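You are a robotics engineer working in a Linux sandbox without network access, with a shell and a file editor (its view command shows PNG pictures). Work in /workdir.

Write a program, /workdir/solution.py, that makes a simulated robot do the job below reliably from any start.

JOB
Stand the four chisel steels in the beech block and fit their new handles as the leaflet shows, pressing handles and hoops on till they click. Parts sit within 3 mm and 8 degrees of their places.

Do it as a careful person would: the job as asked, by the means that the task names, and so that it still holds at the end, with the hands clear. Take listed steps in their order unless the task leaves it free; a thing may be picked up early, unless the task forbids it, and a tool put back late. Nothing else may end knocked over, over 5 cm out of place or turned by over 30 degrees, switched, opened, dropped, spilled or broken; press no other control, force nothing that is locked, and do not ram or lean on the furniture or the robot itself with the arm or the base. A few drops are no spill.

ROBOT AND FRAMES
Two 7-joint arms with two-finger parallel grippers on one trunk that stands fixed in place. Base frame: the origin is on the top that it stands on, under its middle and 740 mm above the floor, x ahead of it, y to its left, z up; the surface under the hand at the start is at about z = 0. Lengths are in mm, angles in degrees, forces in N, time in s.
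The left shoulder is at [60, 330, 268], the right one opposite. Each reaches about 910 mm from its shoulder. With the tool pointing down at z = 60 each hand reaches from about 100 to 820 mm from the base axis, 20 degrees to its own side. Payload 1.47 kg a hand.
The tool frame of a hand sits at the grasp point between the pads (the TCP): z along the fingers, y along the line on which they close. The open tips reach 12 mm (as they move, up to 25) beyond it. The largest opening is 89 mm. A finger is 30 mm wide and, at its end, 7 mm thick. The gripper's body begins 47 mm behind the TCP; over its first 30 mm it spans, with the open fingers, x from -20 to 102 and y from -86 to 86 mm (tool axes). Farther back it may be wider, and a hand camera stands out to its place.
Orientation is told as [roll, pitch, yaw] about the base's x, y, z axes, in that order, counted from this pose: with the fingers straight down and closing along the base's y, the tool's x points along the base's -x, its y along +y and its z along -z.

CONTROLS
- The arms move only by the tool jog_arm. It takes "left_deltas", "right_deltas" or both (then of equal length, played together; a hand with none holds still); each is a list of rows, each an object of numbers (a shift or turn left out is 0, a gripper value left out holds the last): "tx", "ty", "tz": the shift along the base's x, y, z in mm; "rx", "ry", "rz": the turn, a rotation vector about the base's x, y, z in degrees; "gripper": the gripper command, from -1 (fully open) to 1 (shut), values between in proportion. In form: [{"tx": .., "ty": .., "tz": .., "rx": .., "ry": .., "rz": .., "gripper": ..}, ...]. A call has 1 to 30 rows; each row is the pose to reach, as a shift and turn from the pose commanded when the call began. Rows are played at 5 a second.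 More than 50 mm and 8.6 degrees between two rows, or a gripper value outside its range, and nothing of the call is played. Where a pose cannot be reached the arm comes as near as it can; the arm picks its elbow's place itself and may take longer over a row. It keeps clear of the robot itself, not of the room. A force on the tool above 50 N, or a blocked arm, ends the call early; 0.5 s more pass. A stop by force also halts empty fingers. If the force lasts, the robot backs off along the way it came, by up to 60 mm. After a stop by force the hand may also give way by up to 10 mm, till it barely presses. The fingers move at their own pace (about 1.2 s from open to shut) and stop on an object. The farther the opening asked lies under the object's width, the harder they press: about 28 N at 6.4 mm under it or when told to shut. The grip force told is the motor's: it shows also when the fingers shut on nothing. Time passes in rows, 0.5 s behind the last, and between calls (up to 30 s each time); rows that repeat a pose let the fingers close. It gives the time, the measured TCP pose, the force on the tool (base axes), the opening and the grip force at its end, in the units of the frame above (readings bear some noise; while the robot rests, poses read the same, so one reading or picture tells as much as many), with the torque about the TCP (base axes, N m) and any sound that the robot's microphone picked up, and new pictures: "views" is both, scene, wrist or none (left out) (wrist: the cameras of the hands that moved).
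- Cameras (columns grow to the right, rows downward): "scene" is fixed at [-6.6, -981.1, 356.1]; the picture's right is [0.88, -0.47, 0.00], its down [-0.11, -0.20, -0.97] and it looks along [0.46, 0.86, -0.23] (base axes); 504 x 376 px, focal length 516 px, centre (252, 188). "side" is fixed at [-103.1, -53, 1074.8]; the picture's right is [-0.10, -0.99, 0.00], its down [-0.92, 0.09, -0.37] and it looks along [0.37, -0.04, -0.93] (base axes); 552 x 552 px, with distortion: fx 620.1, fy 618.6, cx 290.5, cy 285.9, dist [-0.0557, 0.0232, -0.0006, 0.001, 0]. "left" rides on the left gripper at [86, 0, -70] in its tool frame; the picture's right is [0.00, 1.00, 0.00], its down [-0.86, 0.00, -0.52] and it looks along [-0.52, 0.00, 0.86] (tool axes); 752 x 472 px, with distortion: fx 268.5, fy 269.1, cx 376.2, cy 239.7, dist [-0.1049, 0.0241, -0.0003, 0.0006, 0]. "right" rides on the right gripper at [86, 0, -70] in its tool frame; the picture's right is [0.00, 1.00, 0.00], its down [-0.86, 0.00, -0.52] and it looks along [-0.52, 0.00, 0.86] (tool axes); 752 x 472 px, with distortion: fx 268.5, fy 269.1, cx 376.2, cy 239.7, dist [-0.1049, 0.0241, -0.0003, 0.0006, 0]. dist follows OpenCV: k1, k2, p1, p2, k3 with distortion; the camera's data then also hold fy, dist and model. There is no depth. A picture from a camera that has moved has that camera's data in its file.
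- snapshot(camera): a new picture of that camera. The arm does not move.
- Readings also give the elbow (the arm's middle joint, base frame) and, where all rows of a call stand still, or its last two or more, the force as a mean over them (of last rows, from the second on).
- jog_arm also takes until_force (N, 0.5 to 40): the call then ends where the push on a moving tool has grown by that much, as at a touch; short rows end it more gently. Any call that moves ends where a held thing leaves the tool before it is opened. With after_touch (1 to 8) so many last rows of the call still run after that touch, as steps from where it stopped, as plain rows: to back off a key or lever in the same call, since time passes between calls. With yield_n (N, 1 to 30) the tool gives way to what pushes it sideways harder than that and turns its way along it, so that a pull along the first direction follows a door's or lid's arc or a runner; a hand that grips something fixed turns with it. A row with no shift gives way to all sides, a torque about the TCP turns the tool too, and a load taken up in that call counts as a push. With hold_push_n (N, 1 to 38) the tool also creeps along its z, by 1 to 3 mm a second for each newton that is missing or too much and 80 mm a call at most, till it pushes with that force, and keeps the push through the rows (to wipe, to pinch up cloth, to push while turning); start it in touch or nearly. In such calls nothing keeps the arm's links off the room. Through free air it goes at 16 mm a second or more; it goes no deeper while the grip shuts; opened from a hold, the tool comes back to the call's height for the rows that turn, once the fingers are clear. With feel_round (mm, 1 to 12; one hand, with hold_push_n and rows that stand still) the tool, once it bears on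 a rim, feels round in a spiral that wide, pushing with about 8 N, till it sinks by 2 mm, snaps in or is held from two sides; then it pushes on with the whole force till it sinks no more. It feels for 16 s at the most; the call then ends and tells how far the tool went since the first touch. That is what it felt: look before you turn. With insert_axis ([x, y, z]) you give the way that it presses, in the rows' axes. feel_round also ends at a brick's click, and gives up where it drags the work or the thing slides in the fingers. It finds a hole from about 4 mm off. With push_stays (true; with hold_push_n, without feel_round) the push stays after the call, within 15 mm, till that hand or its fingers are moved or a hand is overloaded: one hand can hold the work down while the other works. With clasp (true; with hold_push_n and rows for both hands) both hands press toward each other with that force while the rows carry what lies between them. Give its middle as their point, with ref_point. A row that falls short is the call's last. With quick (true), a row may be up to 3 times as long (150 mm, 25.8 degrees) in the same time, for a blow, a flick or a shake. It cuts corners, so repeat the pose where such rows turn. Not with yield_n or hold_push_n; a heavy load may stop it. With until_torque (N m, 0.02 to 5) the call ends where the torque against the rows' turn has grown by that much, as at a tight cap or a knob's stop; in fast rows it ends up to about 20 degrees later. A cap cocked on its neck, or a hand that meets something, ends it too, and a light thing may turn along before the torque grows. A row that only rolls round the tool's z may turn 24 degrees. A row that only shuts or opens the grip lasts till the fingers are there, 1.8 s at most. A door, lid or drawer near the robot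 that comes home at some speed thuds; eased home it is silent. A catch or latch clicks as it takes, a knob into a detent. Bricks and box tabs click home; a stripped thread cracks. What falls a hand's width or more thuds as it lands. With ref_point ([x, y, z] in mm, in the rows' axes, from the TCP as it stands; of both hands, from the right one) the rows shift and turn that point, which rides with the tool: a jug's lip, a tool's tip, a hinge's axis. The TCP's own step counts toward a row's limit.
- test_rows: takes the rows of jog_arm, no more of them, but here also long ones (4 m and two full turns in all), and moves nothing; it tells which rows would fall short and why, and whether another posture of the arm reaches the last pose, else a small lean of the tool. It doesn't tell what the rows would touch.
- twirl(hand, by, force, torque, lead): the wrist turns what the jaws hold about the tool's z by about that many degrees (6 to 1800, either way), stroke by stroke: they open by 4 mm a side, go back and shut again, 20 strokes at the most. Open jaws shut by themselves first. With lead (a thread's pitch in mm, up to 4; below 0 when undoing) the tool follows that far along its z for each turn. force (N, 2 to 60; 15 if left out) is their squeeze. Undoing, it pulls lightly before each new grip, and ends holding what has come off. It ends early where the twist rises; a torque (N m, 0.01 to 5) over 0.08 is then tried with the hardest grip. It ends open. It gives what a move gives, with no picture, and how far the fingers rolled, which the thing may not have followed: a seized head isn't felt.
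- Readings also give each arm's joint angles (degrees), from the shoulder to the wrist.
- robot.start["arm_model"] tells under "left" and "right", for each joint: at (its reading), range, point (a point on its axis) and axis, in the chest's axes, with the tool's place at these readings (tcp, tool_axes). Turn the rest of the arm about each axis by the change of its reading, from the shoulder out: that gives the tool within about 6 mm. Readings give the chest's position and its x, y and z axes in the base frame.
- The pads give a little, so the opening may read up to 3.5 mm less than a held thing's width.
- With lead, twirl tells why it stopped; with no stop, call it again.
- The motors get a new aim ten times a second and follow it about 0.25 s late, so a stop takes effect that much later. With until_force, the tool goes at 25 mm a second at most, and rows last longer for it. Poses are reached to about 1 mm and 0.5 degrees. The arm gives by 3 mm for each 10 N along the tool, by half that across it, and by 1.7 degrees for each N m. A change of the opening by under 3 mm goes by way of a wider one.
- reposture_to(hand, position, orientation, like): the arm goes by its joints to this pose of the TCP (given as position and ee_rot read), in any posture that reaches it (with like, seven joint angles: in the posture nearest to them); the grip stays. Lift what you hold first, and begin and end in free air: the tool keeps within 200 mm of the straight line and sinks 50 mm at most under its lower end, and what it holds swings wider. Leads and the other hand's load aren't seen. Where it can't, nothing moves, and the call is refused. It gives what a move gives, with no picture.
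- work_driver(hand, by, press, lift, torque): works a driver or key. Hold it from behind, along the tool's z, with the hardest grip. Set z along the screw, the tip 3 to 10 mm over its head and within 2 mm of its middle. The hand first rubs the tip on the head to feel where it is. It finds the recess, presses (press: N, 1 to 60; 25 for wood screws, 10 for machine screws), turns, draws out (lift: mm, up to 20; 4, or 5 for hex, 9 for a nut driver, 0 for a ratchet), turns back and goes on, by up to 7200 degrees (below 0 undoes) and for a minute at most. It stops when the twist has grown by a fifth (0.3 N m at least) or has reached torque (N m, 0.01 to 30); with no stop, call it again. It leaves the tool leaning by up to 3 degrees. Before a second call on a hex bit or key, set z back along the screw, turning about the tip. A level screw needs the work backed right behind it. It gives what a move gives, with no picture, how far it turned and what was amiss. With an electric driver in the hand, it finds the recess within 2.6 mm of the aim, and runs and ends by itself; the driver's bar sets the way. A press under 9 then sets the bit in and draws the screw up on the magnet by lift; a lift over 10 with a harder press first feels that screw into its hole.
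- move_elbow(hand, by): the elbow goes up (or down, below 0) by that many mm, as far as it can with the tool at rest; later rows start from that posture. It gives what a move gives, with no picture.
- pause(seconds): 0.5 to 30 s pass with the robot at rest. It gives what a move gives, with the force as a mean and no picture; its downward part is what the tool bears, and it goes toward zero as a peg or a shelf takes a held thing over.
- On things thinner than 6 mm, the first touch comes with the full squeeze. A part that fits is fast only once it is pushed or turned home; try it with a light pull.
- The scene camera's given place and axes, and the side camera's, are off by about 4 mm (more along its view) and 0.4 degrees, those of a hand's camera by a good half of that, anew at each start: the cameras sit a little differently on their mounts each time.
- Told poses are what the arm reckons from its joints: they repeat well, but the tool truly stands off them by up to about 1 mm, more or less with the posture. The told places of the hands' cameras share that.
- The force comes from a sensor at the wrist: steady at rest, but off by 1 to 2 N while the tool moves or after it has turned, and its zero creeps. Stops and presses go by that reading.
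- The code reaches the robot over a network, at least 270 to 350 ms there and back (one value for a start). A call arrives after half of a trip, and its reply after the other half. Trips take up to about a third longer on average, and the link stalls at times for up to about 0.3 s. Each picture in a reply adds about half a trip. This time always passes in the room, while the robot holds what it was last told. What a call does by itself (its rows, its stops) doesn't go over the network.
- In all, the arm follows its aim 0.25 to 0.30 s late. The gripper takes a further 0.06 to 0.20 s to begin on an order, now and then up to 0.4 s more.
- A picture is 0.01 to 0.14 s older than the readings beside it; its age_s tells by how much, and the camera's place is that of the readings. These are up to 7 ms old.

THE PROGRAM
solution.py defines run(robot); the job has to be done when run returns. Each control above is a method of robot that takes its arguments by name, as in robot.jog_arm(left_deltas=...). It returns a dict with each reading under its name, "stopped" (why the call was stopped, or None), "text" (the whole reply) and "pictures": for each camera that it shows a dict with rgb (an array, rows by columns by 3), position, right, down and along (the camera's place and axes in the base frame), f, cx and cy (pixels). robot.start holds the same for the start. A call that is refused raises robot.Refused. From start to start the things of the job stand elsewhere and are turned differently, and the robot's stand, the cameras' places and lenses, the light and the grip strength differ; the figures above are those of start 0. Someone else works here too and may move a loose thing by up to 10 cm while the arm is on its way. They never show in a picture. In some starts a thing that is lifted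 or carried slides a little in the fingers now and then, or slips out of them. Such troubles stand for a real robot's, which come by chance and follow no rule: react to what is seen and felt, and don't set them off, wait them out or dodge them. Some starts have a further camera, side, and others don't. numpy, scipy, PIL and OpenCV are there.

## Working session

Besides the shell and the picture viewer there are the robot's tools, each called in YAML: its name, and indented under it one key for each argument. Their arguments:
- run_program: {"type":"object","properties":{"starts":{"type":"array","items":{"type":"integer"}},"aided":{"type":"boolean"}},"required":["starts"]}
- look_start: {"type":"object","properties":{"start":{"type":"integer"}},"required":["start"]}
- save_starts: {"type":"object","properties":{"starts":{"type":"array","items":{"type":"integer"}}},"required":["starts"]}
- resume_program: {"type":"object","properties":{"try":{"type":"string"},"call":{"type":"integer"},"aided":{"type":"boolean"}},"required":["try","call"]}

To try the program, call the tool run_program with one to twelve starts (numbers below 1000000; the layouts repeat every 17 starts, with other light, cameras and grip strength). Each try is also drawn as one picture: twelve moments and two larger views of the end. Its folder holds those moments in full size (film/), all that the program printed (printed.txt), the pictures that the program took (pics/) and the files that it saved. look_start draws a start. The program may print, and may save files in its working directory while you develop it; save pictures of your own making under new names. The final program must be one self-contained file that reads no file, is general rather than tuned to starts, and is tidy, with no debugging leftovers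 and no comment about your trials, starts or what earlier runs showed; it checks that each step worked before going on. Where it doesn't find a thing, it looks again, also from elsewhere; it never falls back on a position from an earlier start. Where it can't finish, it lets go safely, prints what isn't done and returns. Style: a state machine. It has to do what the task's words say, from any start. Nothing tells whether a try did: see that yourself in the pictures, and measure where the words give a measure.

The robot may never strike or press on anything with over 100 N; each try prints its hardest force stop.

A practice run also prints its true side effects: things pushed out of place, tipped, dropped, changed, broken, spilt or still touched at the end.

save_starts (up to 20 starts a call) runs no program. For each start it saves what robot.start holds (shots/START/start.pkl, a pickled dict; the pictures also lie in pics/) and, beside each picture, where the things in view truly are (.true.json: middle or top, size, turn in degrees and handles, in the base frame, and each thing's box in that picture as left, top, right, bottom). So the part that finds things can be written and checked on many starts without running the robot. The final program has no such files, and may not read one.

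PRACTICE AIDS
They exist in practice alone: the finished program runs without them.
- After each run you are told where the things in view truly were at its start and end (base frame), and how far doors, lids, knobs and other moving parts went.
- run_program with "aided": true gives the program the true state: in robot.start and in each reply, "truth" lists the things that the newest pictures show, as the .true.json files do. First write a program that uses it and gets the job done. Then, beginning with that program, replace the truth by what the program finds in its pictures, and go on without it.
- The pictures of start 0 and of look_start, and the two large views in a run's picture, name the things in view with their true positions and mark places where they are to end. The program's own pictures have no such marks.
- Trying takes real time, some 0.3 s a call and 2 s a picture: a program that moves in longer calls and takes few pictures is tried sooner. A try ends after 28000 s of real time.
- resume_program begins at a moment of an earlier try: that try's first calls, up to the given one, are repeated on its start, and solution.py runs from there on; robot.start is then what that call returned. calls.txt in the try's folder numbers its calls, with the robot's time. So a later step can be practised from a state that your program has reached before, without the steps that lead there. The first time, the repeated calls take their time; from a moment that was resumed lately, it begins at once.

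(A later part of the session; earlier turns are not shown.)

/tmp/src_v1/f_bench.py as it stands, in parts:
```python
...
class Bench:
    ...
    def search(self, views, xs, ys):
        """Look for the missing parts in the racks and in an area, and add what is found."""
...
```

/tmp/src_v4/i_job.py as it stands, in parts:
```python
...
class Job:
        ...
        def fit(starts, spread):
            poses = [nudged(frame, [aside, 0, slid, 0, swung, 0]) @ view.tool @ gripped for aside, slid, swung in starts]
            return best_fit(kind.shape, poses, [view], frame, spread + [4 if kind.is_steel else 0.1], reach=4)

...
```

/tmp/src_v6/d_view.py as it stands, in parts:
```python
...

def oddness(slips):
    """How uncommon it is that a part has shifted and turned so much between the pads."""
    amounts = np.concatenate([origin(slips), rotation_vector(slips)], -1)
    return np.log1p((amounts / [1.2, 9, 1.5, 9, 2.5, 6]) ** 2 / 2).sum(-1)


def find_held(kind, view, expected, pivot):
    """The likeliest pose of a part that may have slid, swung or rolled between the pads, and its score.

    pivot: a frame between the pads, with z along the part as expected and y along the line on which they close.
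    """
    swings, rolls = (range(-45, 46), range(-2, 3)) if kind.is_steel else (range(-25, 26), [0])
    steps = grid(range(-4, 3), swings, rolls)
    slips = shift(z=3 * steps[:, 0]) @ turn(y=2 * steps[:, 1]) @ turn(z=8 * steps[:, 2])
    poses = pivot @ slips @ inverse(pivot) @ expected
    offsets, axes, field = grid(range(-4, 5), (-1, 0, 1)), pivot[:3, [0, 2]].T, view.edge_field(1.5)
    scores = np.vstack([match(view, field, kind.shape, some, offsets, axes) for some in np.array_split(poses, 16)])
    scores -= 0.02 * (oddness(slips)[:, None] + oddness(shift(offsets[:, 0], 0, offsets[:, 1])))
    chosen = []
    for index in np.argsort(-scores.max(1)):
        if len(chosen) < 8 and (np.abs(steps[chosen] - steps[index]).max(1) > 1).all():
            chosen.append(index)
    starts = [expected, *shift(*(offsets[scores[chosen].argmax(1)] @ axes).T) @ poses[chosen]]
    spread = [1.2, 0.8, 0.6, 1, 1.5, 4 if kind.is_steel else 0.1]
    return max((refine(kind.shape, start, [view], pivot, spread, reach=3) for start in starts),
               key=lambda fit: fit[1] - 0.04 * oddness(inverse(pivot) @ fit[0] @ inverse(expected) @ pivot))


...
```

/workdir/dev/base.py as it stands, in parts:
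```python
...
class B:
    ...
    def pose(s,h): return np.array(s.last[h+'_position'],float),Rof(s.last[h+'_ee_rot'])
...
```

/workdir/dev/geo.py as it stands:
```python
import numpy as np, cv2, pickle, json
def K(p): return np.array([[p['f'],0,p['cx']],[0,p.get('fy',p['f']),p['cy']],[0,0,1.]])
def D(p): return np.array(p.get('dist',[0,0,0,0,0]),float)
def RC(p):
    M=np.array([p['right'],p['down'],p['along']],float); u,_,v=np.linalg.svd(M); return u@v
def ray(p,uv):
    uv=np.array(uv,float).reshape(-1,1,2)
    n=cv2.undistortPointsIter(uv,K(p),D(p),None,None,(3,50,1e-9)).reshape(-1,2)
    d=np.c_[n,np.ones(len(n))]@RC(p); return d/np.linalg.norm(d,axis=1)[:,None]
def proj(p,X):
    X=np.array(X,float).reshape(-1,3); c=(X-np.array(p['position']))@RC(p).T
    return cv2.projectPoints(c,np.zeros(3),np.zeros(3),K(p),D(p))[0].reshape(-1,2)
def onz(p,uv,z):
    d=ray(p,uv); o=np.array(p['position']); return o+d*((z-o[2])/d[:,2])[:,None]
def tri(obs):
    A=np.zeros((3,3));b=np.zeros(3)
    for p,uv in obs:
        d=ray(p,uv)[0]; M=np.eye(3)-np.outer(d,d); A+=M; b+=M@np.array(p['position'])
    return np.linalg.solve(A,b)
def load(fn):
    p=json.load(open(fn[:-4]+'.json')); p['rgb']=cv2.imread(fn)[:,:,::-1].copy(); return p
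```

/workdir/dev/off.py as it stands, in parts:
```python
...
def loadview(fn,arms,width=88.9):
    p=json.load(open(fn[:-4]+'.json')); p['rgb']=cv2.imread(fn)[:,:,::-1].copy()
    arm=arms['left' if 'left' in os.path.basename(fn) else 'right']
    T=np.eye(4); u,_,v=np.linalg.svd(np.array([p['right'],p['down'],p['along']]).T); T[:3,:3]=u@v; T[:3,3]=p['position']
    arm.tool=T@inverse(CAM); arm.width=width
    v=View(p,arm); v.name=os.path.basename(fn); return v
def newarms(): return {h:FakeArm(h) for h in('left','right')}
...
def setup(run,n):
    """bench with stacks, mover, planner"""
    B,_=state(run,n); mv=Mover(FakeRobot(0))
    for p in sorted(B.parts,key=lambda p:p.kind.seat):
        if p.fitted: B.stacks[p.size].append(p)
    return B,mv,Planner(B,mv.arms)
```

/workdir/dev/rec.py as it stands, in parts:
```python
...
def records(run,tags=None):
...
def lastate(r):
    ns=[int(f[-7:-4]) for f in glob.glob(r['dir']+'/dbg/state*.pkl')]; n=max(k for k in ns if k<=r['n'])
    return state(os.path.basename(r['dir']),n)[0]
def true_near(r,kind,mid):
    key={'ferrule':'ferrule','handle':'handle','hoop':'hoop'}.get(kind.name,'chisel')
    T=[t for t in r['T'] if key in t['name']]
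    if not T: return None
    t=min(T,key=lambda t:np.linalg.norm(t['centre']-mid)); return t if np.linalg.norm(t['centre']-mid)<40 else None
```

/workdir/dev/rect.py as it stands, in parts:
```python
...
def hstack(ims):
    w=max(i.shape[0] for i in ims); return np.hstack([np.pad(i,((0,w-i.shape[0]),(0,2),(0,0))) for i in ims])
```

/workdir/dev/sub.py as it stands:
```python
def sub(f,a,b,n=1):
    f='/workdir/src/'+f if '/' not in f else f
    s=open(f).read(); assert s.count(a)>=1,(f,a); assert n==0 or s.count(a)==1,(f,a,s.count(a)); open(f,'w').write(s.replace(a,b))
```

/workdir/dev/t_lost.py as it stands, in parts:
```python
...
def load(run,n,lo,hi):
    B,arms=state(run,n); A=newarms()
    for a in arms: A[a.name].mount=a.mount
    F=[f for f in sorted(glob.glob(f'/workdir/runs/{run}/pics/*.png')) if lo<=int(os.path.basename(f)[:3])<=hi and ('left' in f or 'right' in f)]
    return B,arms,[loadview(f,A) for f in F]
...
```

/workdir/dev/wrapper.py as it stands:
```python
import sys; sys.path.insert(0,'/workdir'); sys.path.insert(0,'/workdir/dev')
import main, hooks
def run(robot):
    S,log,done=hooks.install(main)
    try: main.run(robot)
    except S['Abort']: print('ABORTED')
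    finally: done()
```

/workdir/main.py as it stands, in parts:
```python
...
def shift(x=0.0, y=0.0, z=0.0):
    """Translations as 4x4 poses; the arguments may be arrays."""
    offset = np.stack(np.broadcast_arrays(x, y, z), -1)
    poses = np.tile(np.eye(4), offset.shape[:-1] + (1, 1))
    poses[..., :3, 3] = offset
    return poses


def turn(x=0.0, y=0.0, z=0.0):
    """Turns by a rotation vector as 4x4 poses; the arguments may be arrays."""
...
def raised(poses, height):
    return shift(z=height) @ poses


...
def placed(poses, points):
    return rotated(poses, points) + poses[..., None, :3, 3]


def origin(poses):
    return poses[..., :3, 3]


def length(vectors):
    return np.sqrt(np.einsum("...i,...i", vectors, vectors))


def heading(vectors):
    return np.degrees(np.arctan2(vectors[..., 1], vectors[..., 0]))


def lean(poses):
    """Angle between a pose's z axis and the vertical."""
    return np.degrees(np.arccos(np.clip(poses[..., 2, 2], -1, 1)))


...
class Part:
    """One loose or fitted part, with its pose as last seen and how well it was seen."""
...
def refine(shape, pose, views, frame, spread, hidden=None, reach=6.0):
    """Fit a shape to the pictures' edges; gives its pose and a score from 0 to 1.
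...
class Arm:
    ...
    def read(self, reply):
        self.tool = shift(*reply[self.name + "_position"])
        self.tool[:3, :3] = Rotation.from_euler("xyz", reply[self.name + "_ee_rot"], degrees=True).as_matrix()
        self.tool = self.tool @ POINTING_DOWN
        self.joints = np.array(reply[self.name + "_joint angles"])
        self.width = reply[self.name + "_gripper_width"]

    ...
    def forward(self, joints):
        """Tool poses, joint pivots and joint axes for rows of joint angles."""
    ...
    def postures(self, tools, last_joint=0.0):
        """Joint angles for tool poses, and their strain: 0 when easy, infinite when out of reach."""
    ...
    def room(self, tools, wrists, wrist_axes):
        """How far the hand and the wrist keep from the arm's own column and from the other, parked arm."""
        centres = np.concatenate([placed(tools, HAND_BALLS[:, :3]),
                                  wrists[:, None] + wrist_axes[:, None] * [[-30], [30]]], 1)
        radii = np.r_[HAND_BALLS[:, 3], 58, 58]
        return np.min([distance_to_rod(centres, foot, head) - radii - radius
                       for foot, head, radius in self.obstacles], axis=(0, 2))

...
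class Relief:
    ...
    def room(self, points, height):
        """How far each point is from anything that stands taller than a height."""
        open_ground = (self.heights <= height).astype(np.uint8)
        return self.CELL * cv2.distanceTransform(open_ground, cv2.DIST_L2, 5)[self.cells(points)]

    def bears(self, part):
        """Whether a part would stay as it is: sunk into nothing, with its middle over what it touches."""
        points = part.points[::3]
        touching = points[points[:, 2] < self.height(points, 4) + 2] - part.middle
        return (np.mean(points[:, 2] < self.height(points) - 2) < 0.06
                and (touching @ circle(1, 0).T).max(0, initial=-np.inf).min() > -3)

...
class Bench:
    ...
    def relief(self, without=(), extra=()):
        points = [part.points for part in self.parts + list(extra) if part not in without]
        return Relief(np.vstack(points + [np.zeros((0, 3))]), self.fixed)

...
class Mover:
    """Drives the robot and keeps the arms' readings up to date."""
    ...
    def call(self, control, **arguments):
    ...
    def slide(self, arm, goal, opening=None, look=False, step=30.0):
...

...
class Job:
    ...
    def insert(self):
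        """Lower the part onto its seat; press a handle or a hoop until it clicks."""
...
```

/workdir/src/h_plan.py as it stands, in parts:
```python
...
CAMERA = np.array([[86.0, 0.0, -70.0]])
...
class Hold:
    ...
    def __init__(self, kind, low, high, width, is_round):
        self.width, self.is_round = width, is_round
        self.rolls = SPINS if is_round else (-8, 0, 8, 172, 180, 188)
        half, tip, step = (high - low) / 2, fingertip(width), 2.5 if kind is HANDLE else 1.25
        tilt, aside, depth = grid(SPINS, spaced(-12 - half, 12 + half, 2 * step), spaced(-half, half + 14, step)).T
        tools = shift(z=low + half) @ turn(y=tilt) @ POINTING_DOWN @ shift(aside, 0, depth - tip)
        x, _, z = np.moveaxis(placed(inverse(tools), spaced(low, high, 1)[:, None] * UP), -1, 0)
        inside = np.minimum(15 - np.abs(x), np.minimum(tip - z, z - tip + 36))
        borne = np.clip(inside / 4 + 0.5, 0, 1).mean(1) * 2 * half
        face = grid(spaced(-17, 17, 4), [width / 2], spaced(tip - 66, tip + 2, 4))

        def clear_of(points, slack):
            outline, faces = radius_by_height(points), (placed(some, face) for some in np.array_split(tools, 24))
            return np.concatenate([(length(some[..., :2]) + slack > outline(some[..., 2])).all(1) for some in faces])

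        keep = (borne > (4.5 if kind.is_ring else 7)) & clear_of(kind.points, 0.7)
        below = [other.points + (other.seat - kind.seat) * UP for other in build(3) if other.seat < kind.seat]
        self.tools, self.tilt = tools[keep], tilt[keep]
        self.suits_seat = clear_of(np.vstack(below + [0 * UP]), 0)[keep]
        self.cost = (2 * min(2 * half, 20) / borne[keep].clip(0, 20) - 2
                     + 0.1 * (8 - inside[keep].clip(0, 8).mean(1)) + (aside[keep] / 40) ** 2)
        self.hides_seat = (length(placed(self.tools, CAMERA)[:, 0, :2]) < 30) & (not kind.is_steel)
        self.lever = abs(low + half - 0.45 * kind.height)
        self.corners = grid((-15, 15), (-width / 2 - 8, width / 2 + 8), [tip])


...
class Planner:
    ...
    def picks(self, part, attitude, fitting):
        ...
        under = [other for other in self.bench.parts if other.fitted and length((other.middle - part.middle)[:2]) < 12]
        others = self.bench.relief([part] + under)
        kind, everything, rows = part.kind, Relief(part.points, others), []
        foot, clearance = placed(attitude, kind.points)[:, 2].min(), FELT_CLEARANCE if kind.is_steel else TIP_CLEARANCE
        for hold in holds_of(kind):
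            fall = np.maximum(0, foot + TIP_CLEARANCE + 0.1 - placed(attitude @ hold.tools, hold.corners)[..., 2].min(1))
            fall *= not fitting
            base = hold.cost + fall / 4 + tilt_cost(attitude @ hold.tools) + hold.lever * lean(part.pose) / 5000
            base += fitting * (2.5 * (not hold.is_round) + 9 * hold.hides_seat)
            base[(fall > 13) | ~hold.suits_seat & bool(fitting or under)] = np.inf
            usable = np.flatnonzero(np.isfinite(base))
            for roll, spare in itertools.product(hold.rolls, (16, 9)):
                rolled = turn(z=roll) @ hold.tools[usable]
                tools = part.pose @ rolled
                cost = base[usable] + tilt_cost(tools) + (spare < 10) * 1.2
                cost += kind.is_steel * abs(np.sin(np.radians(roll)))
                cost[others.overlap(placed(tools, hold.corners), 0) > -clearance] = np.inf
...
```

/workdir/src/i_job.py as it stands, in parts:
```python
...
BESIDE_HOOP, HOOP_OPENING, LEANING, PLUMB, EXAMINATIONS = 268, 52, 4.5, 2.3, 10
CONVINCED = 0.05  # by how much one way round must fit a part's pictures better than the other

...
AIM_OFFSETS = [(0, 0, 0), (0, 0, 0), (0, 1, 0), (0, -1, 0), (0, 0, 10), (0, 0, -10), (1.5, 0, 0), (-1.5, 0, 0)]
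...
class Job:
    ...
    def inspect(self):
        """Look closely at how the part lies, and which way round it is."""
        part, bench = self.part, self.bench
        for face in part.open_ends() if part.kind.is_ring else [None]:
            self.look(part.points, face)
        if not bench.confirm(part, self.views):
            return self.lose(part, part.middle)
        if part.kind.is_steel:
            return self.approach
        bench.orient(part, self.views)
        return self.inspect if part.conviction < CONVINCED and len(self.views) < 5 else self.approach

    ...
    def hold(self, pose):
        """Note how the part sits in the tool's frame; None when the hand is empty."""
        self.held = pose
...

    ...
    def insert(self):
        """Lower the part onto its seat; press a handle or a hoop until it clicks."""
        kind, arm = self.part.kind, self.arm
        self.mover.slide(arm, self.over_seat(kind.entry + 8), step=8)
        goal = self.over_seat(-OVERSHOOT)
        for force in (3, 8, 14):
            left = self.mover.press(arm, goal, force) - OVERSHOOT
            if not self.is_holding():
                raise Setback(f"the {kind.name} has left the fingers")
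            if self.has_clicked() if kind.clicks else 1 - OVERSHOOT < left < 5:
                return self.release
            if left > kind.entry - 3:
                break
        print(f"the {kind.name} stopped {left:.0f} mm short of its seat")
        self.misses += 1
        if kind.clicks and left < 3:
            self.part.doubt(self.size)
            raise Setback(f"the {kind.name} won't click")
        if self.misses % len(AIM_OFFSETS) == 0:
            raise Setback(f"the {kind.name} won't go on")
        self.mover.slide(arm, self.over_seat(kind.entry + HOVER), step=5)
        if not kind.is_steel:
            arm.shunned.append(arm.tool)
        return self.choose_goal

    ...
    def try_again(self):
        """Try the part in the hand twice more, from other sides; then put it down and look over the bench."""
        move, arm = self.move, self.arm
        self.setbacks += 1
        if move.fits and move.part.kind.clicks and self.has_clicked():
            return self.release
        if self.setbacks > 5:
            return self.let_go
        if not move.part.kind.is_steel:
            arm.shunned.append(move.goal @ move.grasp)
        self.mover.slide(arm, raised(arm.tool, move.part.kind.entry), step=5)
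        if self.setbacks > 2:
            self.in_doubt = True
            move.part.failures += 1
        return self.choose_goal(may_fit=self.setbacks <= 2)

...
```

View /tmp/m.png

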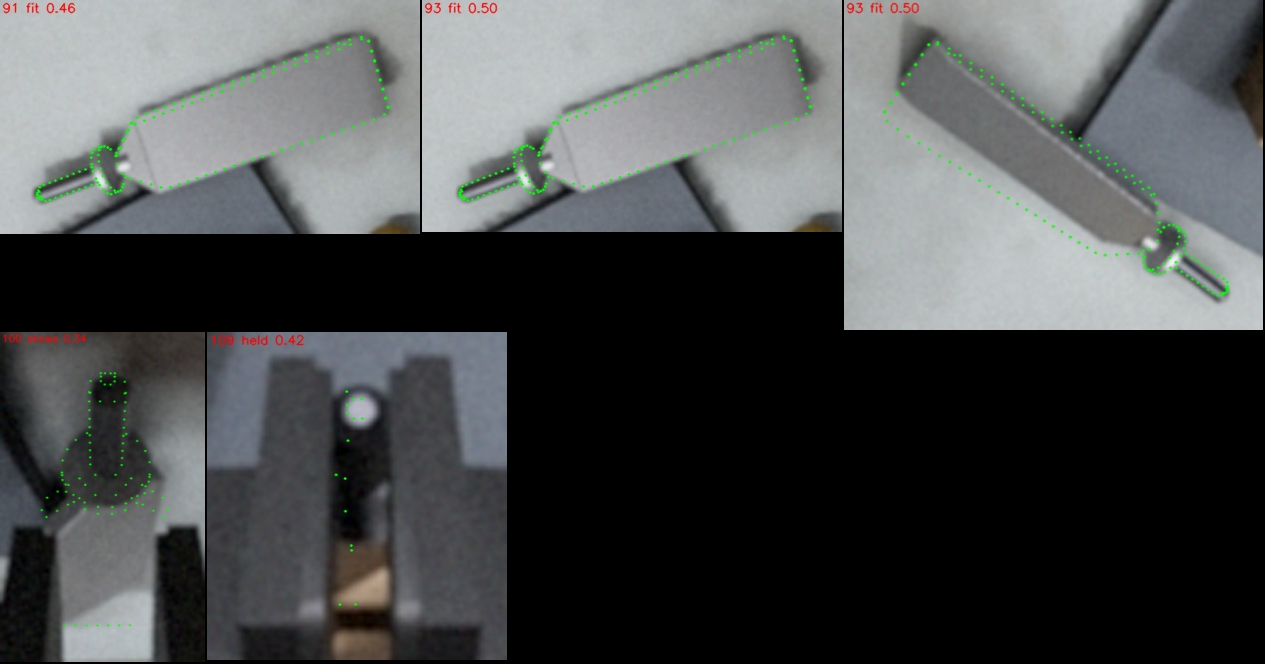

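```bash
cd /workdir/dev; cat > t_roll.py <<'E'
from rec import *
import re
from multiprocessing import Pool
cv2.setNumThreads(1)
def views_at(run,ns):
    """pictures after my call numbers"""
    d=glob.glob('/workdir/runs/'+run)[0]; F=[f for f in sorted(glob.glob(d+'/pics/*.png')) if ('left' in f or 'right' in f) and '/000_' not in f]
    return F
def one(run):
    d='/workdir/runs/'+run; L=open(d+'/log.txt').read(); out=[]
    calls=[l.split() for l in open(d+'/calls.txt')]
    for m in re.finditer(r'#(\d+) t\d+ locate (\d+ mm steel) \[(.*?)\].*\n((?:    .*\n)*)',L):
        if 'lean 0' in m[4] or 'lean 1 ' in m[4] or 'lean 2 ' in m[4] or 'plan' not in m[4]: continue
        n=int(m[1]); B=lastate(dict(dir=d,n=n)); P=[p for p in B.parts if p.kind.name==m[2]][0]
        S=pickle.load(open(d+'/dbg/state%03d.pkl'%max(k for k in [int(f[-7:-4]) for f in glob.glob(d+'/dbg/state*.pkl')] if k<=n),'rb')); arms=newarms()
        for a,mt in zip(arms.values(),S['mounts']): a.mount=mt
        F=views_at(run,0); V=[]
        for f in F:
            p=json.load(open(f[:-4]+'.json')); dd=P.middle-p['position']
            if length(dd)<330 and dd@p['along']/length(dd)>.9 and 'w' and int(os.path.basename(f)[:3])>n-2 and len(V)<2: V.append(loadview(f,arms))
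        if len(V)<2: continue
        rel=B.relief([P]); s0=B.fit(P,V,rel); roll=lambda q:np.degrees(np.arcsin(q[2,1])); res=[]
        for r in(-50,-25,0,25,50):
            q,c=refine(P.kind.shape,P.pose@turn(z=r),V,shift(*P.middle),[4,4,4,8,8,8],rel.hides); res.append('%d:%.2f%s'%(roll(q),c,'b' if rel.bears(Part(P.kind,q)) else ''))
        h=re.search(r'held (\S+).*?t(\d+) y(-?\d+)',L[m.end():])
        out.append('%s %d %s fit %.2f lean %d roll %d | %s | held %s'%(run[-3:],n,m[2][:2],s0,lean(P.pose),roll(P.pose),' '.join(res),h and h.groups()))
    return out
print('\n'.join(sum(Pool(2).map(one,[os.path.basename(d) for d in sorted(glob.glob('/workdir/runs/02[89]*'))]),[])))
E
python3 t_roll.py
```

```text
t77 91 30 fit 0.53 lean 88 roll 0 | -16:0.54b -1:0.61b 8:0.61b 15:0.62b 22:0.60b | held ('0.59', '28', '104')
t78 88 30 fit 0.57 lean 86 roll 0 | -17:0.64b -13:0.64b -9:0.64b 1:0.60b 16:0.54b | held ('0.65', '86', '164')
t78 109 30 fit 0.37 lean 86 roll 0 | -51:0.30 -17:0.30b 2:0.34b 13:0.30b 38:0.21 | held ('0.60', '39', '-78')
t79 90 30 fit 0.69 lean 86 roll 0 | -21:0.60 0:0.67b 1:0.67b 1:0.67b 30:0.46 | held ('0.60', '13', '-75')
t80 91 30 fit 0.57 lean 85 roll 0 | -13:0.54b -2:0.59b 0:0.61b 10:0.58b 13:0.56b | held ('0.47', '0', '91')
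t81 90 30 fit 0.59 lean 87 roll 0 | -20:0.62b -8:0.67b -6:0.67b 4:0.64b 6:0.63b | held ('0.62', '85', '-16')
t81 109 30 fit 0.36 lean 85 roll 0 | -22:0.34b -16:0.40b 0:0.40 15:0.38b 33:0.35b | held ('0.61', '2', '-91')
t82 96 30 fit 0.65 lean 89 roll 0 | -18:0.58b -1:0.69b 0:0.69b 16:0.67 26:0.65 | held ('0.73', '87', '-165')
t82 124 30 fit 0.39 lean 86 roll 0 | -37:0.30b -16:0.34b -2:0.36b 8:0.35b 32:0.24b | held ('0.56', '2', '-75')
t83 92 30 fit 0.57 lean 88 roll 20 | 2:0.62b 14:0.67b 17:0.68b 24:0.68b 29:0.67b | held ('0.66', '3', '88')
t83 118 30 fit 0.14 lean 88 roll 20 | -12:0.25b 5:0.28b 17:0.30b 28:0.29b 63:0.16 | held ('0.66', '3', '88')
t84 98 22 fit 0.46 lean 61 roll 0 | -42:0.29b -1:0.42b 1:0.44b 13:0.44b 35:0.32b | held ('0.52', '0', '-90')
t84 163 30 fit 0.49 lean 86 roll 0 | -30:0.45b -12:0.54b 0:0.53b 3:0.53b 31:0.46 | held ('0.74', '86', '-15')
t84 182 30 fit 0.21 lean 85 roll 0 | -32:0.27 -12:0.34b -1:0.36b 9:0.33b 31:0.16b | held ('0.56', '0', '-90')
t87 97 30 fit 0.65 lean 77 roll 0 | -17:0.59b -9:0.64b 0:0.64b 2:0.64b 32:0.55 | held ('0.73', '86', '180')
t87 126 30 fit 0.45 lean 86 roll 0 | -46:0.45 0:0.59b 0:0.59b 8:0.59b 39:0.46 | held ('0.73', '86', '180')
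t87 145 30 fit 0.04 lean 85 roll 0 | -51:0.05 -25:0.04b 0:0.04b 25:0.05b 49:0.05 | held ('0.71', '0', '-91')
t92 109 30 fit 0.64 lean 91 roll 39 | 11:0.56b 29:0.67b 39:0.64b 40:0.64b 83:0.49 | held ('0.24', '22', '-119')
t92 158 30 fit 0.47 lean 87 roll 0 | -38:0.43b -18:0.57b -9:0.54b 11:0.52b 34:0.42 | held ('0.24', '22', '-119')
101 91 30 fit 0.70 lean 86 roll 0 | -14:0.65b -3:0.70b -1:0.70b 0:0.70b 16:0.64b | held ('0.79', '86', '-15')
101 110 30 fit 0.29 lean 84 roll 0 | -33:0.31 -15:0.36 -1:0.39b 11:0.36b 25:0.28 | held ('0.67', '1', '-90')
104 89 30 fit 0.65 lean 77 roll 0 | -19:0.57b -9:0.64 0:0.65b 2:0.65b 32:0.54 | held ('0.70', '0', '-89')
109 89 30 fit 0.54 lean 92 roll 0 | -52:0.39b 0:0.52b 17:0.56b 30:0.64b 38:0.60b | held ('0.42', '5', '-61')
109 342 30 fit 0.40 lean 86 roll 0 | -43:0.32b -12:0.40b -2:0.40 23:0.37b 45:0.35b | held ('0.56', '1', '-90')
t85 91 30 fit 0.52 lean 86 roll 0 | -19:0.53b -8:0.58b 0:0.58b 4:0.57b 17:0.52b | held ('0.73', '85', '-165')
t85 111 30 fit 0.05 lean 87 roll 0 | -47:0.05 -22:0.08b -1:0.07 24:0.05 49:0.05 | held ('0.67', '0', '-91')
t86 92 30 fit 0.69 lean 86 roll 0 | -15:0.67b -3:0.72b -1:0.72b 1:0.72b 15:0.66b | held ('0.64', '1', '90')
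t86 115 30 fit 0.69 lean 86 roll 0 | -14:0.67b -3:0.71b -1:0.72b 1:0.72b 15:0.67b | held ('0.64', '1', '90')
t88 111 30 fit 0.63 lean 88 roll -18 | -83:0.39 -28:0.57b -18:0.63b -7:0.55b 29:0.45b | held ('0.67', '86', '15')
t88 134 30 fit 0.63 lean 88 roll -18 | -63:0.37b -18:0.69b -18:0.70b -15:0.65b 15:0.56b | held ('0.67', '86', '15')
t88 153 30 fit 0.65 lean 86 roll 0 | -15:0.67b -2:0.72b 0:0.73b 1:0.73b 19:0.62b | held ('0.59', '0', '-89')
t89 91 30 fit 0.45 lean 85 roll 0 | -39:0.36 -10:0.47b 0:0.46b 23:0.43 41:0.35 | held ('0.71', '87', '165')
t89 111 30 fit 0.04 lean 85 roll 4 | -45:0.04 -20:0.05b 4:0.04b 30:0.04b 54:0.04 | held ('0.60', '0', '91')
t90 88 30 fit 0.47 lean 94 roll 0 | -46:0.38 -20:0.42 3:0.48b 16:0.44b 49:0.29 | held ('0.68', '86', '-165')
t90 111 30 fit 0.32 lean 85 roll 0 | -31:0.32 -11:0.38b -1:0.40b 10:0.38b 22:0.30b | held ('0.71', '0', '-89')
t91 97 16 fit 0.58 lean 85 roll 0 | -34:0.60b -6:0.66b 4:0.67b 10:0.66b 47:0.61b | held ('0.67', '2', '92')
t91 123 30 fit 0.67 lean 90 roll 0 | -30:0.56 -1:0.72b 0:0.72b 0:0.73b 30:0.58 | held ('0.72', '86', '-180')
t91 150 30 fit 0.27 lean 84 roll 0 | -40:0.31 -20:0.29 -1:0.35b 11:0.34b 38:0.24 | held ('0.60', '0', '90')
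t93 92 30 fit 0.57 lean 93 roll 0 | -18:0.59b -2:0.67b 0:0.67b 6:0.64b 29:0.59b | held ('0.63', '0', '-90')
t94 91 30 fit 0.52 lean 89 roll 0 | -19:0.48b 0:0.62b 11:0.64b 16:0.64b 19:0.64b | held ('0.67', '1', '-75')
t99 95 30 fit 0.64 lean 89 roll 0 | -15:0.61b 0:0.68b 1:0.68b 14:0.65 27:0.64 | held ('0.73', '87', '-165')
t99 123 30 fit 0.38 lean 86 roll 0 | -35:0.29 -17:0.34b -1:0.36b 14:0.33b 26:0.26b | held ('0.64', '0', '-91')
```

```bash
cd /workdir; python3 - <<'E'
import sys; sys.path.insert(0,'dev')
from sub import sub
sub('d_view.py','''(range(-45, 46), range(-2, 3)) if kind.is_steel''','''(range(-45, 46), range(-4, 5)) if kind.is_steel''')
sub('d_view.py','''[1.2, 9, 1.5, 9, 2.5, 6]''','''[1.2, 9, 1.5, 9, 2.5, ROLL[0]]''')
sub('d_view.py','''def oddness(''','''ROLL = [6]
def oddness(''')
E
bash dev/build.sh; cd dev; cat > t_held3.py <<'E'
from rec import *
def one(run):
    out=[]; seen=0
    for r in records(run,['held']):
        k=r['K']
        if not k.is_steel or lean(r['start'])>10: continue
        t=true_near(r,k,Part(k,r['pose']).middle)
        if t is None or t['tilt']>6: continue
        e0=(heading(r['start'][:3,0])-90-t['yaw']+90)%180-90
        if k.size<2 and abs(e0)<5: continue
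        if run.endswith('109') and r['n']>125 and r['n']<330: continue
        o=[]
        for w in(6,12,25):
            M.ROLL[0]=w; p,sc=find_held(k,r['V'][0],r['start'],r['frame']); o+=[(heading(p[:3,0])-90-t['yaw']+90)%180-90]
        out.append((run[-3:],r['n'],k.name[:2],round(sc,2),np.r_[e0,o]))
    return out
from multiprocessing import Pool
cv2.setNumThreads(1); t=time.time()
out=sum(Pool(2).map(one,[os.path.basename(d) for d in sorted(glob.glob('/workdir/runs/02[89]*'))],1),[])
for o in out:
    if np.abs(o[-1]).max()>6: print(*o[:-1],o[-1].round())
print(len(out),np.abs([o[-1] for o in out]).mean(0),time.time()-t)
E
timeout 570 python3 t_held3.py
```

```text
t77 112 30 0.6 [-7. -4.  2.  2.]
t78 133 30 0.71 [-7. -1.  0.  0.]
t80 108 30 0.47 [-1.  0.  0.  7.]
t82 86 22 0.49 [ -2. -19. -19. -19.]
t82 141 30 0.68 [-15. -15.   1.   1.]
t82 147 30 0.69 [-15. -15.   1.   1.]
t82 148 30 0.69 [-15. -14.   1.   1.]
t82 154 30 0.65 [-15. -14. -14. -14.]
t82 160 30 0.68 [-15. -14.   1.   1.]
t82 166 30 0.7 [-16. -13.  -0.  -0.]
t82 172 30 0.67 [-16.  -0.  -0.  -0.]
t82 173 30 0.62 [-15.  -3.  -3.  -3.]
t83 87 22 0.65 [-2. -9. -9. -9.]
t84 116 22 0.54 [ 0. -1. -6. -6.]
t84 122 22 0.54 [ 0. -6. -6. -6.]
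t84 130 22 0.53 [-0. -0. -6. -6.]
t92 184 30 0.63 [11.  0.  0. -0.]
104 85 22 0.6 [ -2.  -1.  -1. -15.]
109 109 30 0.42 [-29. -29. -29. -29.]
109 110 30 0.41 [-29. -28. -28. -28.]
109 118 30 0.49 [-29. -29. -29. -37.]
t94 107 30 0.65 [-15.   1.   1.  -2.]
76 [4.03 3.5  2.98 3.33] 68.57228899002075
```

```bash
cd /workdir; python3 - <<'E'
import sys; sys.path.insert(0,'dev')
from sub import sub
sub('d_view.py','''ROLL[0]]''','''12]''')
sub('d_view.py','''ROLL = [6]
''','')
sub('h_plan.py','''        self.hides_seat = (length(placed(self.tools, CAMERA)[:, 0, :2]) < 30) & (not kind.is_steel)
''','''        self.is_end_on = length(placed(self.tools, CAMERA)[:, 0, :2]) < 30  # then the camera doesn't see its foot
''')
sub('h_plan.py','9 * hold.hides_seat','9 * hold.is_end_on')
sub('i_job.py','''        if part.kind.is_steel:
            return self.approach
''','''        if part.kind.is_steel:
            bench.fit(part, self.views, bench.relief([part]), part.pose @ turn(z=(-50, -25, 25, 50)))
            return self.approach
''')
sub('i_job.py','''        if self.misses % len(AIM_OFFSETS) == 0:
            raise''','''        if self.misses == len(AIM_OFFSETS):
            self.setbacks += RETRIES
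            raise''')
sub('i_job.py','''        if self.setbacks > 5:
''','''        if self.setbacks > RETRIES + 3:
''')
sub('i_job.py','''        if self.setbacks > 2:
''','''        if self.setbacks > RETRIES:
''')
sub('i_job.py','may_fit=self.setbacks <= 2','may_fit=self.setbacks <= RETRIES')
sub('i_job.py','CONVINCED = 0.05','RETRIES = 2\nCONVINCED = 0.05')
sub('i_job.py','"""Try the part in the hand twice more, from other sides;','"""Try the part in the hand again, from other sides;')
E
bash dev/build.sh; grep -n 'try_again\|^#.*locate\|plan' runs/029_start86/log.txt | sed -n 30,36p; cd dev; python3 - <<'E'
from rec import *
B,mv,P=setup('029_start86',334)
arm=mv.arms[0]
import re
j=np.array([5.7, -73.3, 45.1, 152.2, 22.6, 93.4, -105.2]); T,pv,ax=arm.forward(j[None])
print(T[0],pv[0],arm.room(T,pv[:,5],ax[:,5]),arm.limits, arm.postures(T,j[6]))
E
grep -n -A3 '^36[5-9] \|^37[0-9] ' ../runs/029_start86/calls.txt | head -0; ls ../runs/029_start86/
```

```text
148:    plan hoop left 1.7 fit +0 +1 w 27.6 43.6 z 39.6
154:#334 t743 locate hoop [171.7 219.8  17.2] -> slot 2
162:#347 t772 locate hoop [  90.5 -209.5    5.8] -> slot 2
166:    plan hoop right 6.4 fit -29 -29 w 27.6 43.6 z 32.1
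172:#369 t817 locate hoop [171.7 219.8  17.2] -> slot 3
176:    plan hoop left 6.1 fit -29 -30 w 27.6 43.6 z 43.1
[[ -0.6   -0.78   0.14 176.99]
 [ -0.72   0.61   0.31 175.51]
 [ -0.33   0.08  -0.94 234.11]
 [  0.     0.     0.     1.  ]] [[  59.87  330.02  268.  ]
 [  59.87  330.02  268.  ]
 [-219.44  357.78  352.28]
 [-212.53  319.78  387.75]
 [  71.87  129.    465.43]
 [  71.87  129.    465.43]
 [ 155.41  128.74  374.77]] [75.27] [[-172. -113. -172.   42. -100.   10. -172.]
 [ 172.  115.  172.  178.  100.  175.  172.]] (array([[ 61.85, -47.41,   6.8 , 153.41, -10.07,  87.35, -61.46]]), array([0.01]))
calls.txt
dbg
film
film.png
log.txt
pics
printed.txt
solution.py
```

```bash
cd /workdir; awk '$2>730 && $2<749' runs/029_start86/calls.txt; head -3 runs/029_start86/calls.txt; grep -l 'was bloc' runs/*/log.txt; cat dev/resume_sol.py
```

```text
327 730.5 s jog_arm
328 730.9 s test_rows
329 733.9 s jog_arm
330 734.4 s test_rows
331 736.3 s jog_arm
332 739.5 s jog_arm
333 741.3 s jog_arm
334 742.9 s jog_arm
335 743.4 s test_rows
336 745.7 s jog_arm
337 747.3 s jog_arm
338 747.7 s test_rows
1 5.8 s jog_arm
2 7.7 s reposture_to
3 8.1 s test_rows
runs/029_start86/log.txt
import sys,pickle,glob; sys.path.insert(0,'/workdir'); sys.path.insert(0,'/workdir/dev')
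import main, hooks
RUN,STATE,*STOP=open('/workdir/dev/resume.txt').read().split()
def run(robot):
    S,log,done=hooks.install(main)
    class R:
        start=pickle.load(open('/workdir/shots/%s/start.pkl'%RUN.split('start')[1],'rb'))
        def __getattr__(s,k): return getattr(robot,k)
    J=main.Job(R()); st=pickle.load(open('/workdir/runs/%s/dbg/state%03d.pkl'%(RUN,int(STATE)),'rb')); B=J.bench
    K={k.name:k for k in main.STEELS+[main.FERRULE,main.HANDLE,main.HOOP]}
    B.settle(st['block'],st['board'])
    for a,m in zip(J.mover.arms,st['mounts']): a.read(robot.start); a.mount=m
    for nm,p,sc,size,fit,col in sorted(st['parts'],key=lambda r:K[r[0]].seat):
        q=main.Part(K[nm],p,sc); q.size,q.fitted,q.colour=size,fit,col; B.parts.append(q)
        if fit: B.stacks[size].append(q)
    J.in_doubt=False; J.surveys=1; J.clicks=-1
    ch=J.choose
    def choose():
        if STOP and sum(map(len,B.stacks))>=int(STOP[0]): return None
        return ch()
    J.choose=choose
    try: J.run()
    except S['Abort']: print('ABORTED')
    finally: done()
```

```bash
cd /workdir; cat > solution.py <<'E'
import cv2
def run(robot):
    print(robot.start['text'][:700])
    for c in ('scene','side'):
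        try: cv2.imwrite('my_%s.png'%c, robot.snapshot(camera=c)['pictures'][c]['rgb'][:,:,::-1])
        except Exception as e: print(c,e)
E
```

```text
(no output)
```

resume_program:
  try: "029_start86"
  call: 336

```text
start 86: the program ran to its end; ended at 747 s after 2 calls; force stops 0; side effects: none; picture: runs/030_start86/film.png
truly, at the start (base frame, mm): narrow chisel steel middle [419.0, 385.0, 88.0], turned -90.0 degrees; brass ferrule middle [314.0, 557.0, 8.0], turned -158.0 degrees; medium chisel steel middle [339.0, 465.0, 88.0], turned -90.0 degrees; brass ferrule middle [200.0, 133.0, 20.0], turned 142.0 degrees; wide chisel steel middle [419.0, 465.0, 88.0], turned -90.0 degrees; brass ferrule middle [379.0, 509.0, 20.0], turned -171.0 degrees; broadest chisel steel middle [458.0, 86.0, 19.0], turned -175.0 degrees; brass ferrule middle [397.0, 153.0, 20.0], turned 154.0 degrees; ash handle middle [123.0, -9.0, 57.0], turned 42.0 degrees; steel hoop middle [90.0, -209.0, 6.0], turned 66.0 degrees; boxwood handle middle [515.0, -101.0, 57.0], turned 74.0 degrees; steel hoop middle [410.0, 57.0, 18.0], turned 85.0 degrees; stained handle middle [459.0, -139.0, 69.0], turned -158.0 degrees; steel hoop middle [172.0, 219.0, 18.0], turned -173.0 degrees; walnut handle middle [382.0, -140.0, 69.0], turned 137.0 degrees; steel hoop middle [364.0, 84.0, 18.0], turned -26.0 degrees
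truly, at the end (base frame, mm): narrow chisel steel middle [286.0, 267.0, 100.0], turned -92.0 degrees; brass ferrule middle [288.0, 33.0, 148.0], turned 113.0 degrees; medium chisel steel middle [286.0, 189.0, 100.0], turned -90.0 degrees; brass ferrule middle [288.0, 190.0, 148.0], turned 141.0 degrees; wide chisel steel middle [284.0, 111.0, 100.0], turned -90.0 degrees; brass ferrule middle [283.0, 111.0, 148.0], turned 113.0 degrees; broadest chisel steel middle [286.0, 33.0, 100.0], turned 90.0 degrees; brass ferrule middle [287.0, 267.0, 148.0], turned 170.0 degrees; ash handle middle [288.0, 267.0, 200.0], turned 45.0 degrees; steel hoop middle [90.0, -209.0, 6.0], turned 66.0 degrees; boxwood handle middle [289.0, 189.0, 199.0], turned 133.0 degrees; steel hoop middle [291.0, 189.0, 249.0], turned 85.0 degrees; stained handle middle [283.0, 111.0, 200.0], turned -114.0 degrees; steel hoop middle [172.0, 219.0, 18.0], turned -173.0 degrees; walnut handle middle [289.0, 33.0, 199.0], turned 167.0 degrees; steel hoop middle [289.0, 267.0, 249.0], turned 5.0 degrees
t: 745.7
left_position: [177.2, 175.9, 234.2]
left_ee_rot: [5.2, -19.6, 50.1]
left_wrist_force: [-0.7, -0.5, 0.3]
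left_wrist_torque: [0.07, -0.09, -0.03]
left_gripper_width: 88.7
left_grip_force: 0.1
left_joint angles: [5.7, -73.3, 45.1, 152.2, 22.6, 93.4, -105.2]
left_elbow: [-212.0, 320.0, 387.9]
right_position: [294.8, -771.1, 400.0]
right_ee_rot: [0.1, 0.0, -171.8]
right_wrist_force: [-1.6, -0.3, -0.8]
right_wrist_torque: [0.04, -0.25, 0.0]
right_gripper_width: 47.5
right_grip_force: 0.2
right_joint angles: [-59.0, 6.4, -3.2, 80.9, 0.4, 92.6, -70.5]
right_elbow: [100.8, -403.9, 552.8]
left joints allow a turn about the tool's z of: [200.0, -140.0]
chest position: [-0.0, 0.2, 267.8]
chest
```

```bash
cd /workdir; cp dev/wrapper.py solution.py; ls runs/030_start86; python3 - <<'E'
import cv2,glob,sys,numpy as np
sys.path.insert(0,'dev')
from rect import hstack
cv2.imwrite('/tmp/m.png',hstack([cv2.resize(cv2.imread(f),None,fx=1.4,fy=1.4) for f in glob.glob('runs/030_start86/my_*.png')]))
E
```

```text
calls.txt
film
film.png
my_scene.png
my_side.png
pics
printed.txt
solution.py
```

View /tmp/m.png

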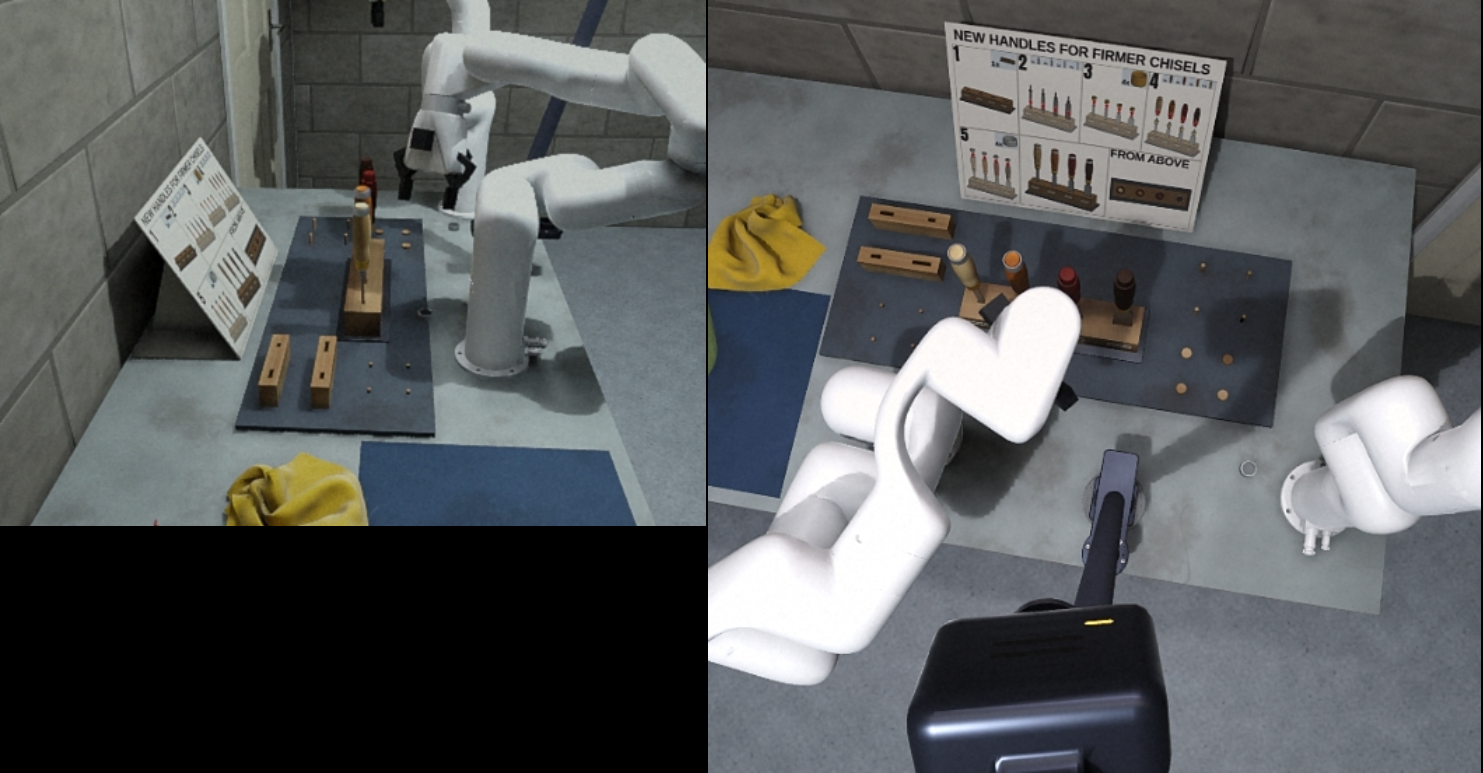

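```bash
cd /workdir; cat > solution.py <<'E'
import sys,pickle; sys.path.insert(0,'/workdir')
import main as M, numpy as np
def run(robot):
    np.set_printoptions(precision=0,suppress=True)
    class R:
        start=pickle.load(open('/workdir/shots/0/start.pkl','rb'))
        def __getattr__(s,k): return getattr(robot,k)
    mv=M.Mover(R()); a=mv.arms[0]; a.read(robot.start)
    def say(t):
        p,s=a.postures(a.tool[None],a.joints[6]); e=a.forward(np.array([p[0],a.joints]))[1][:,3]; print(t,M.origin(a.tool),a.joints,p[0],e[0],e[1])
    say('start'); T=a.tool
    r=mv.call('move_elbow',hand='left',by=60.); say('up'); print(r['t'],r['text'][-200:])
    G=M.shift(177,175,234)@M.turn(z=50)@M.turn(y=-20)@M.POINTING_DOWN
    mv.slide(a,M.raised(G,T[2,3]-234)); say('over'); mv.slide(a,G); say('there')
E
```

```text
(no output)
```

resume_program:
  try: "029_start86"
  call: 334

```text
start 86: the program ran to its end; ended at 749 s after 3 calls; force stops 0; side effects: none; picture: runs/031_start86/film.png
truly, at the start (base frame, mm): narrow chisel steel middle [419.0, 385.0, 88.0], turned -90.0 degrees; brass ferrule middle [314.0, 557.0, 8.0], turned -158.0 degrees; medium chisel steel middle [339.0, 465.0, 88.0], turned -90.0 degrees; brass ferrule middle [200.0, 133.0, 20.0], turned 142.0 degrees; wide chisel steel middle [419.0, 465.0, 88.0], turned -90.0 degrees; brass ferrule middle [379.0, 509.0, 20.0], turned -171.0 degrees; broadest chisel steel middle [458.0, 86.0, 19.0], turned -175.0 degrees; brass ferrule middle [397.0, 153.0, 20.0], turned 154.0 degrees; ash handle middle [123.0, -9.0, 57.0], turned 42.0 degrees; steel hoop middle [90.0, -209.0, 6.0], turned 66.0 degrees; boxwood handle middle [515.0, -101.0, 57.0], turned 74.0 degrees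; steel hoop middle [410.0, 57.0, 18.0], turned 85.0 degrees; stained handle middle [459.0, -139.0, 69.0], turned -158.0 degrees; steel hoop middle [172.0, 219.0, 18.0], turned -173.0 degrees; walnut handle middle [382.0, -140.0, 69.0], turned 137.0 degrees; steel hoop middle [364.0, 84.0, 18.0], turned -26.0 degrees
truly, at the end (base frame, mm): narrow chisel steel middle [286.0, 267.0, 100.0], turned -92.0 degrees; brass ferrule middle [288.0, 33.0, 148.0], turned 113.0 degrees; medium chisel steel middle [286.0, 189.0, 100.0], turned -90.0 degrees; brass ferrule middle [288.0, 190.0, 148.0], turned 141.0 degrees; wide chisel steel middle [284.0, 111.0, 100.0], turned -90.0 degrees; brass ferrule middle [283.0, 111.0, 148.0], turned 113.0 degrees; broadest chisel steel middle [286.0, 33.0, 100.0], turned 90.0 degrees; brass ferrule middle [287.0, 267.0, 148.0], turned 170.0 degrees; ash handle middle [288.0, 267.0, 200.0], turned 45.0 degrees; steel hoop middle [90.0, -209.0, 6.0], turned 66.0 degrees; boxwood handle middle [289.0, 189.0, 199.0], turned 133.0 degrees; steel hoop middle [291.0, 189.0, 249.0], turned 85.0 degrees; stained handle middle [283.0, 111.0, 200.0], turned -114.0 degrees; steel hoop middle [172.0, 219.0, 18.0], turned -173.0 degrees; walnut handle middle [289.0, 33.0, 199.0], turned 167.0 degrees; steel hoop middle [289.0, 267.0, 249.0], turned 5.0 degrees
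start [299. 192. 288.] [   2.  -44.   20.  141.   14.   81. -150.] [  30.  -40.   -0.  142.    0.   79. -135.] [-70. 405. 525.] [-107.  319.  514.]
up [298. 192. 288.] [   9.  -42.   15.  142.   11.   80. -147.] [  30.  -41.   -0.  142.    0.   79. -135.] [-71. 405. 525.] [-101.  341.  518.]
744.2 .1
right_joint angles: [-59.0, 6.4, -3.2, 80.9, 0.4, 92.6, -70.5]
right_elbow: [100.8, -404.1, 553.0]
chest position: [-0.0, 0.2, 267.8]
chest axes: [[1.0, 0.0, 0.0], [0.0, 1.0, 0.0], [0.0, 0.0, 1.0]]
over [177. 175. 288.] [   9.  -73.   37.  147.   16.   96. -104.] [ 63. -52.   8. 147. -12.  93. -63.] [-38. 503. 490.] [-211.  340.  392.]
there [177. 174. 235.] [  12.  -76.   43.  155.   22.   90. -102.] [ 63. -52.   8. 156. -11.  85. -60.] [-36. 504. 490.] [-216.  350.  378.]
```

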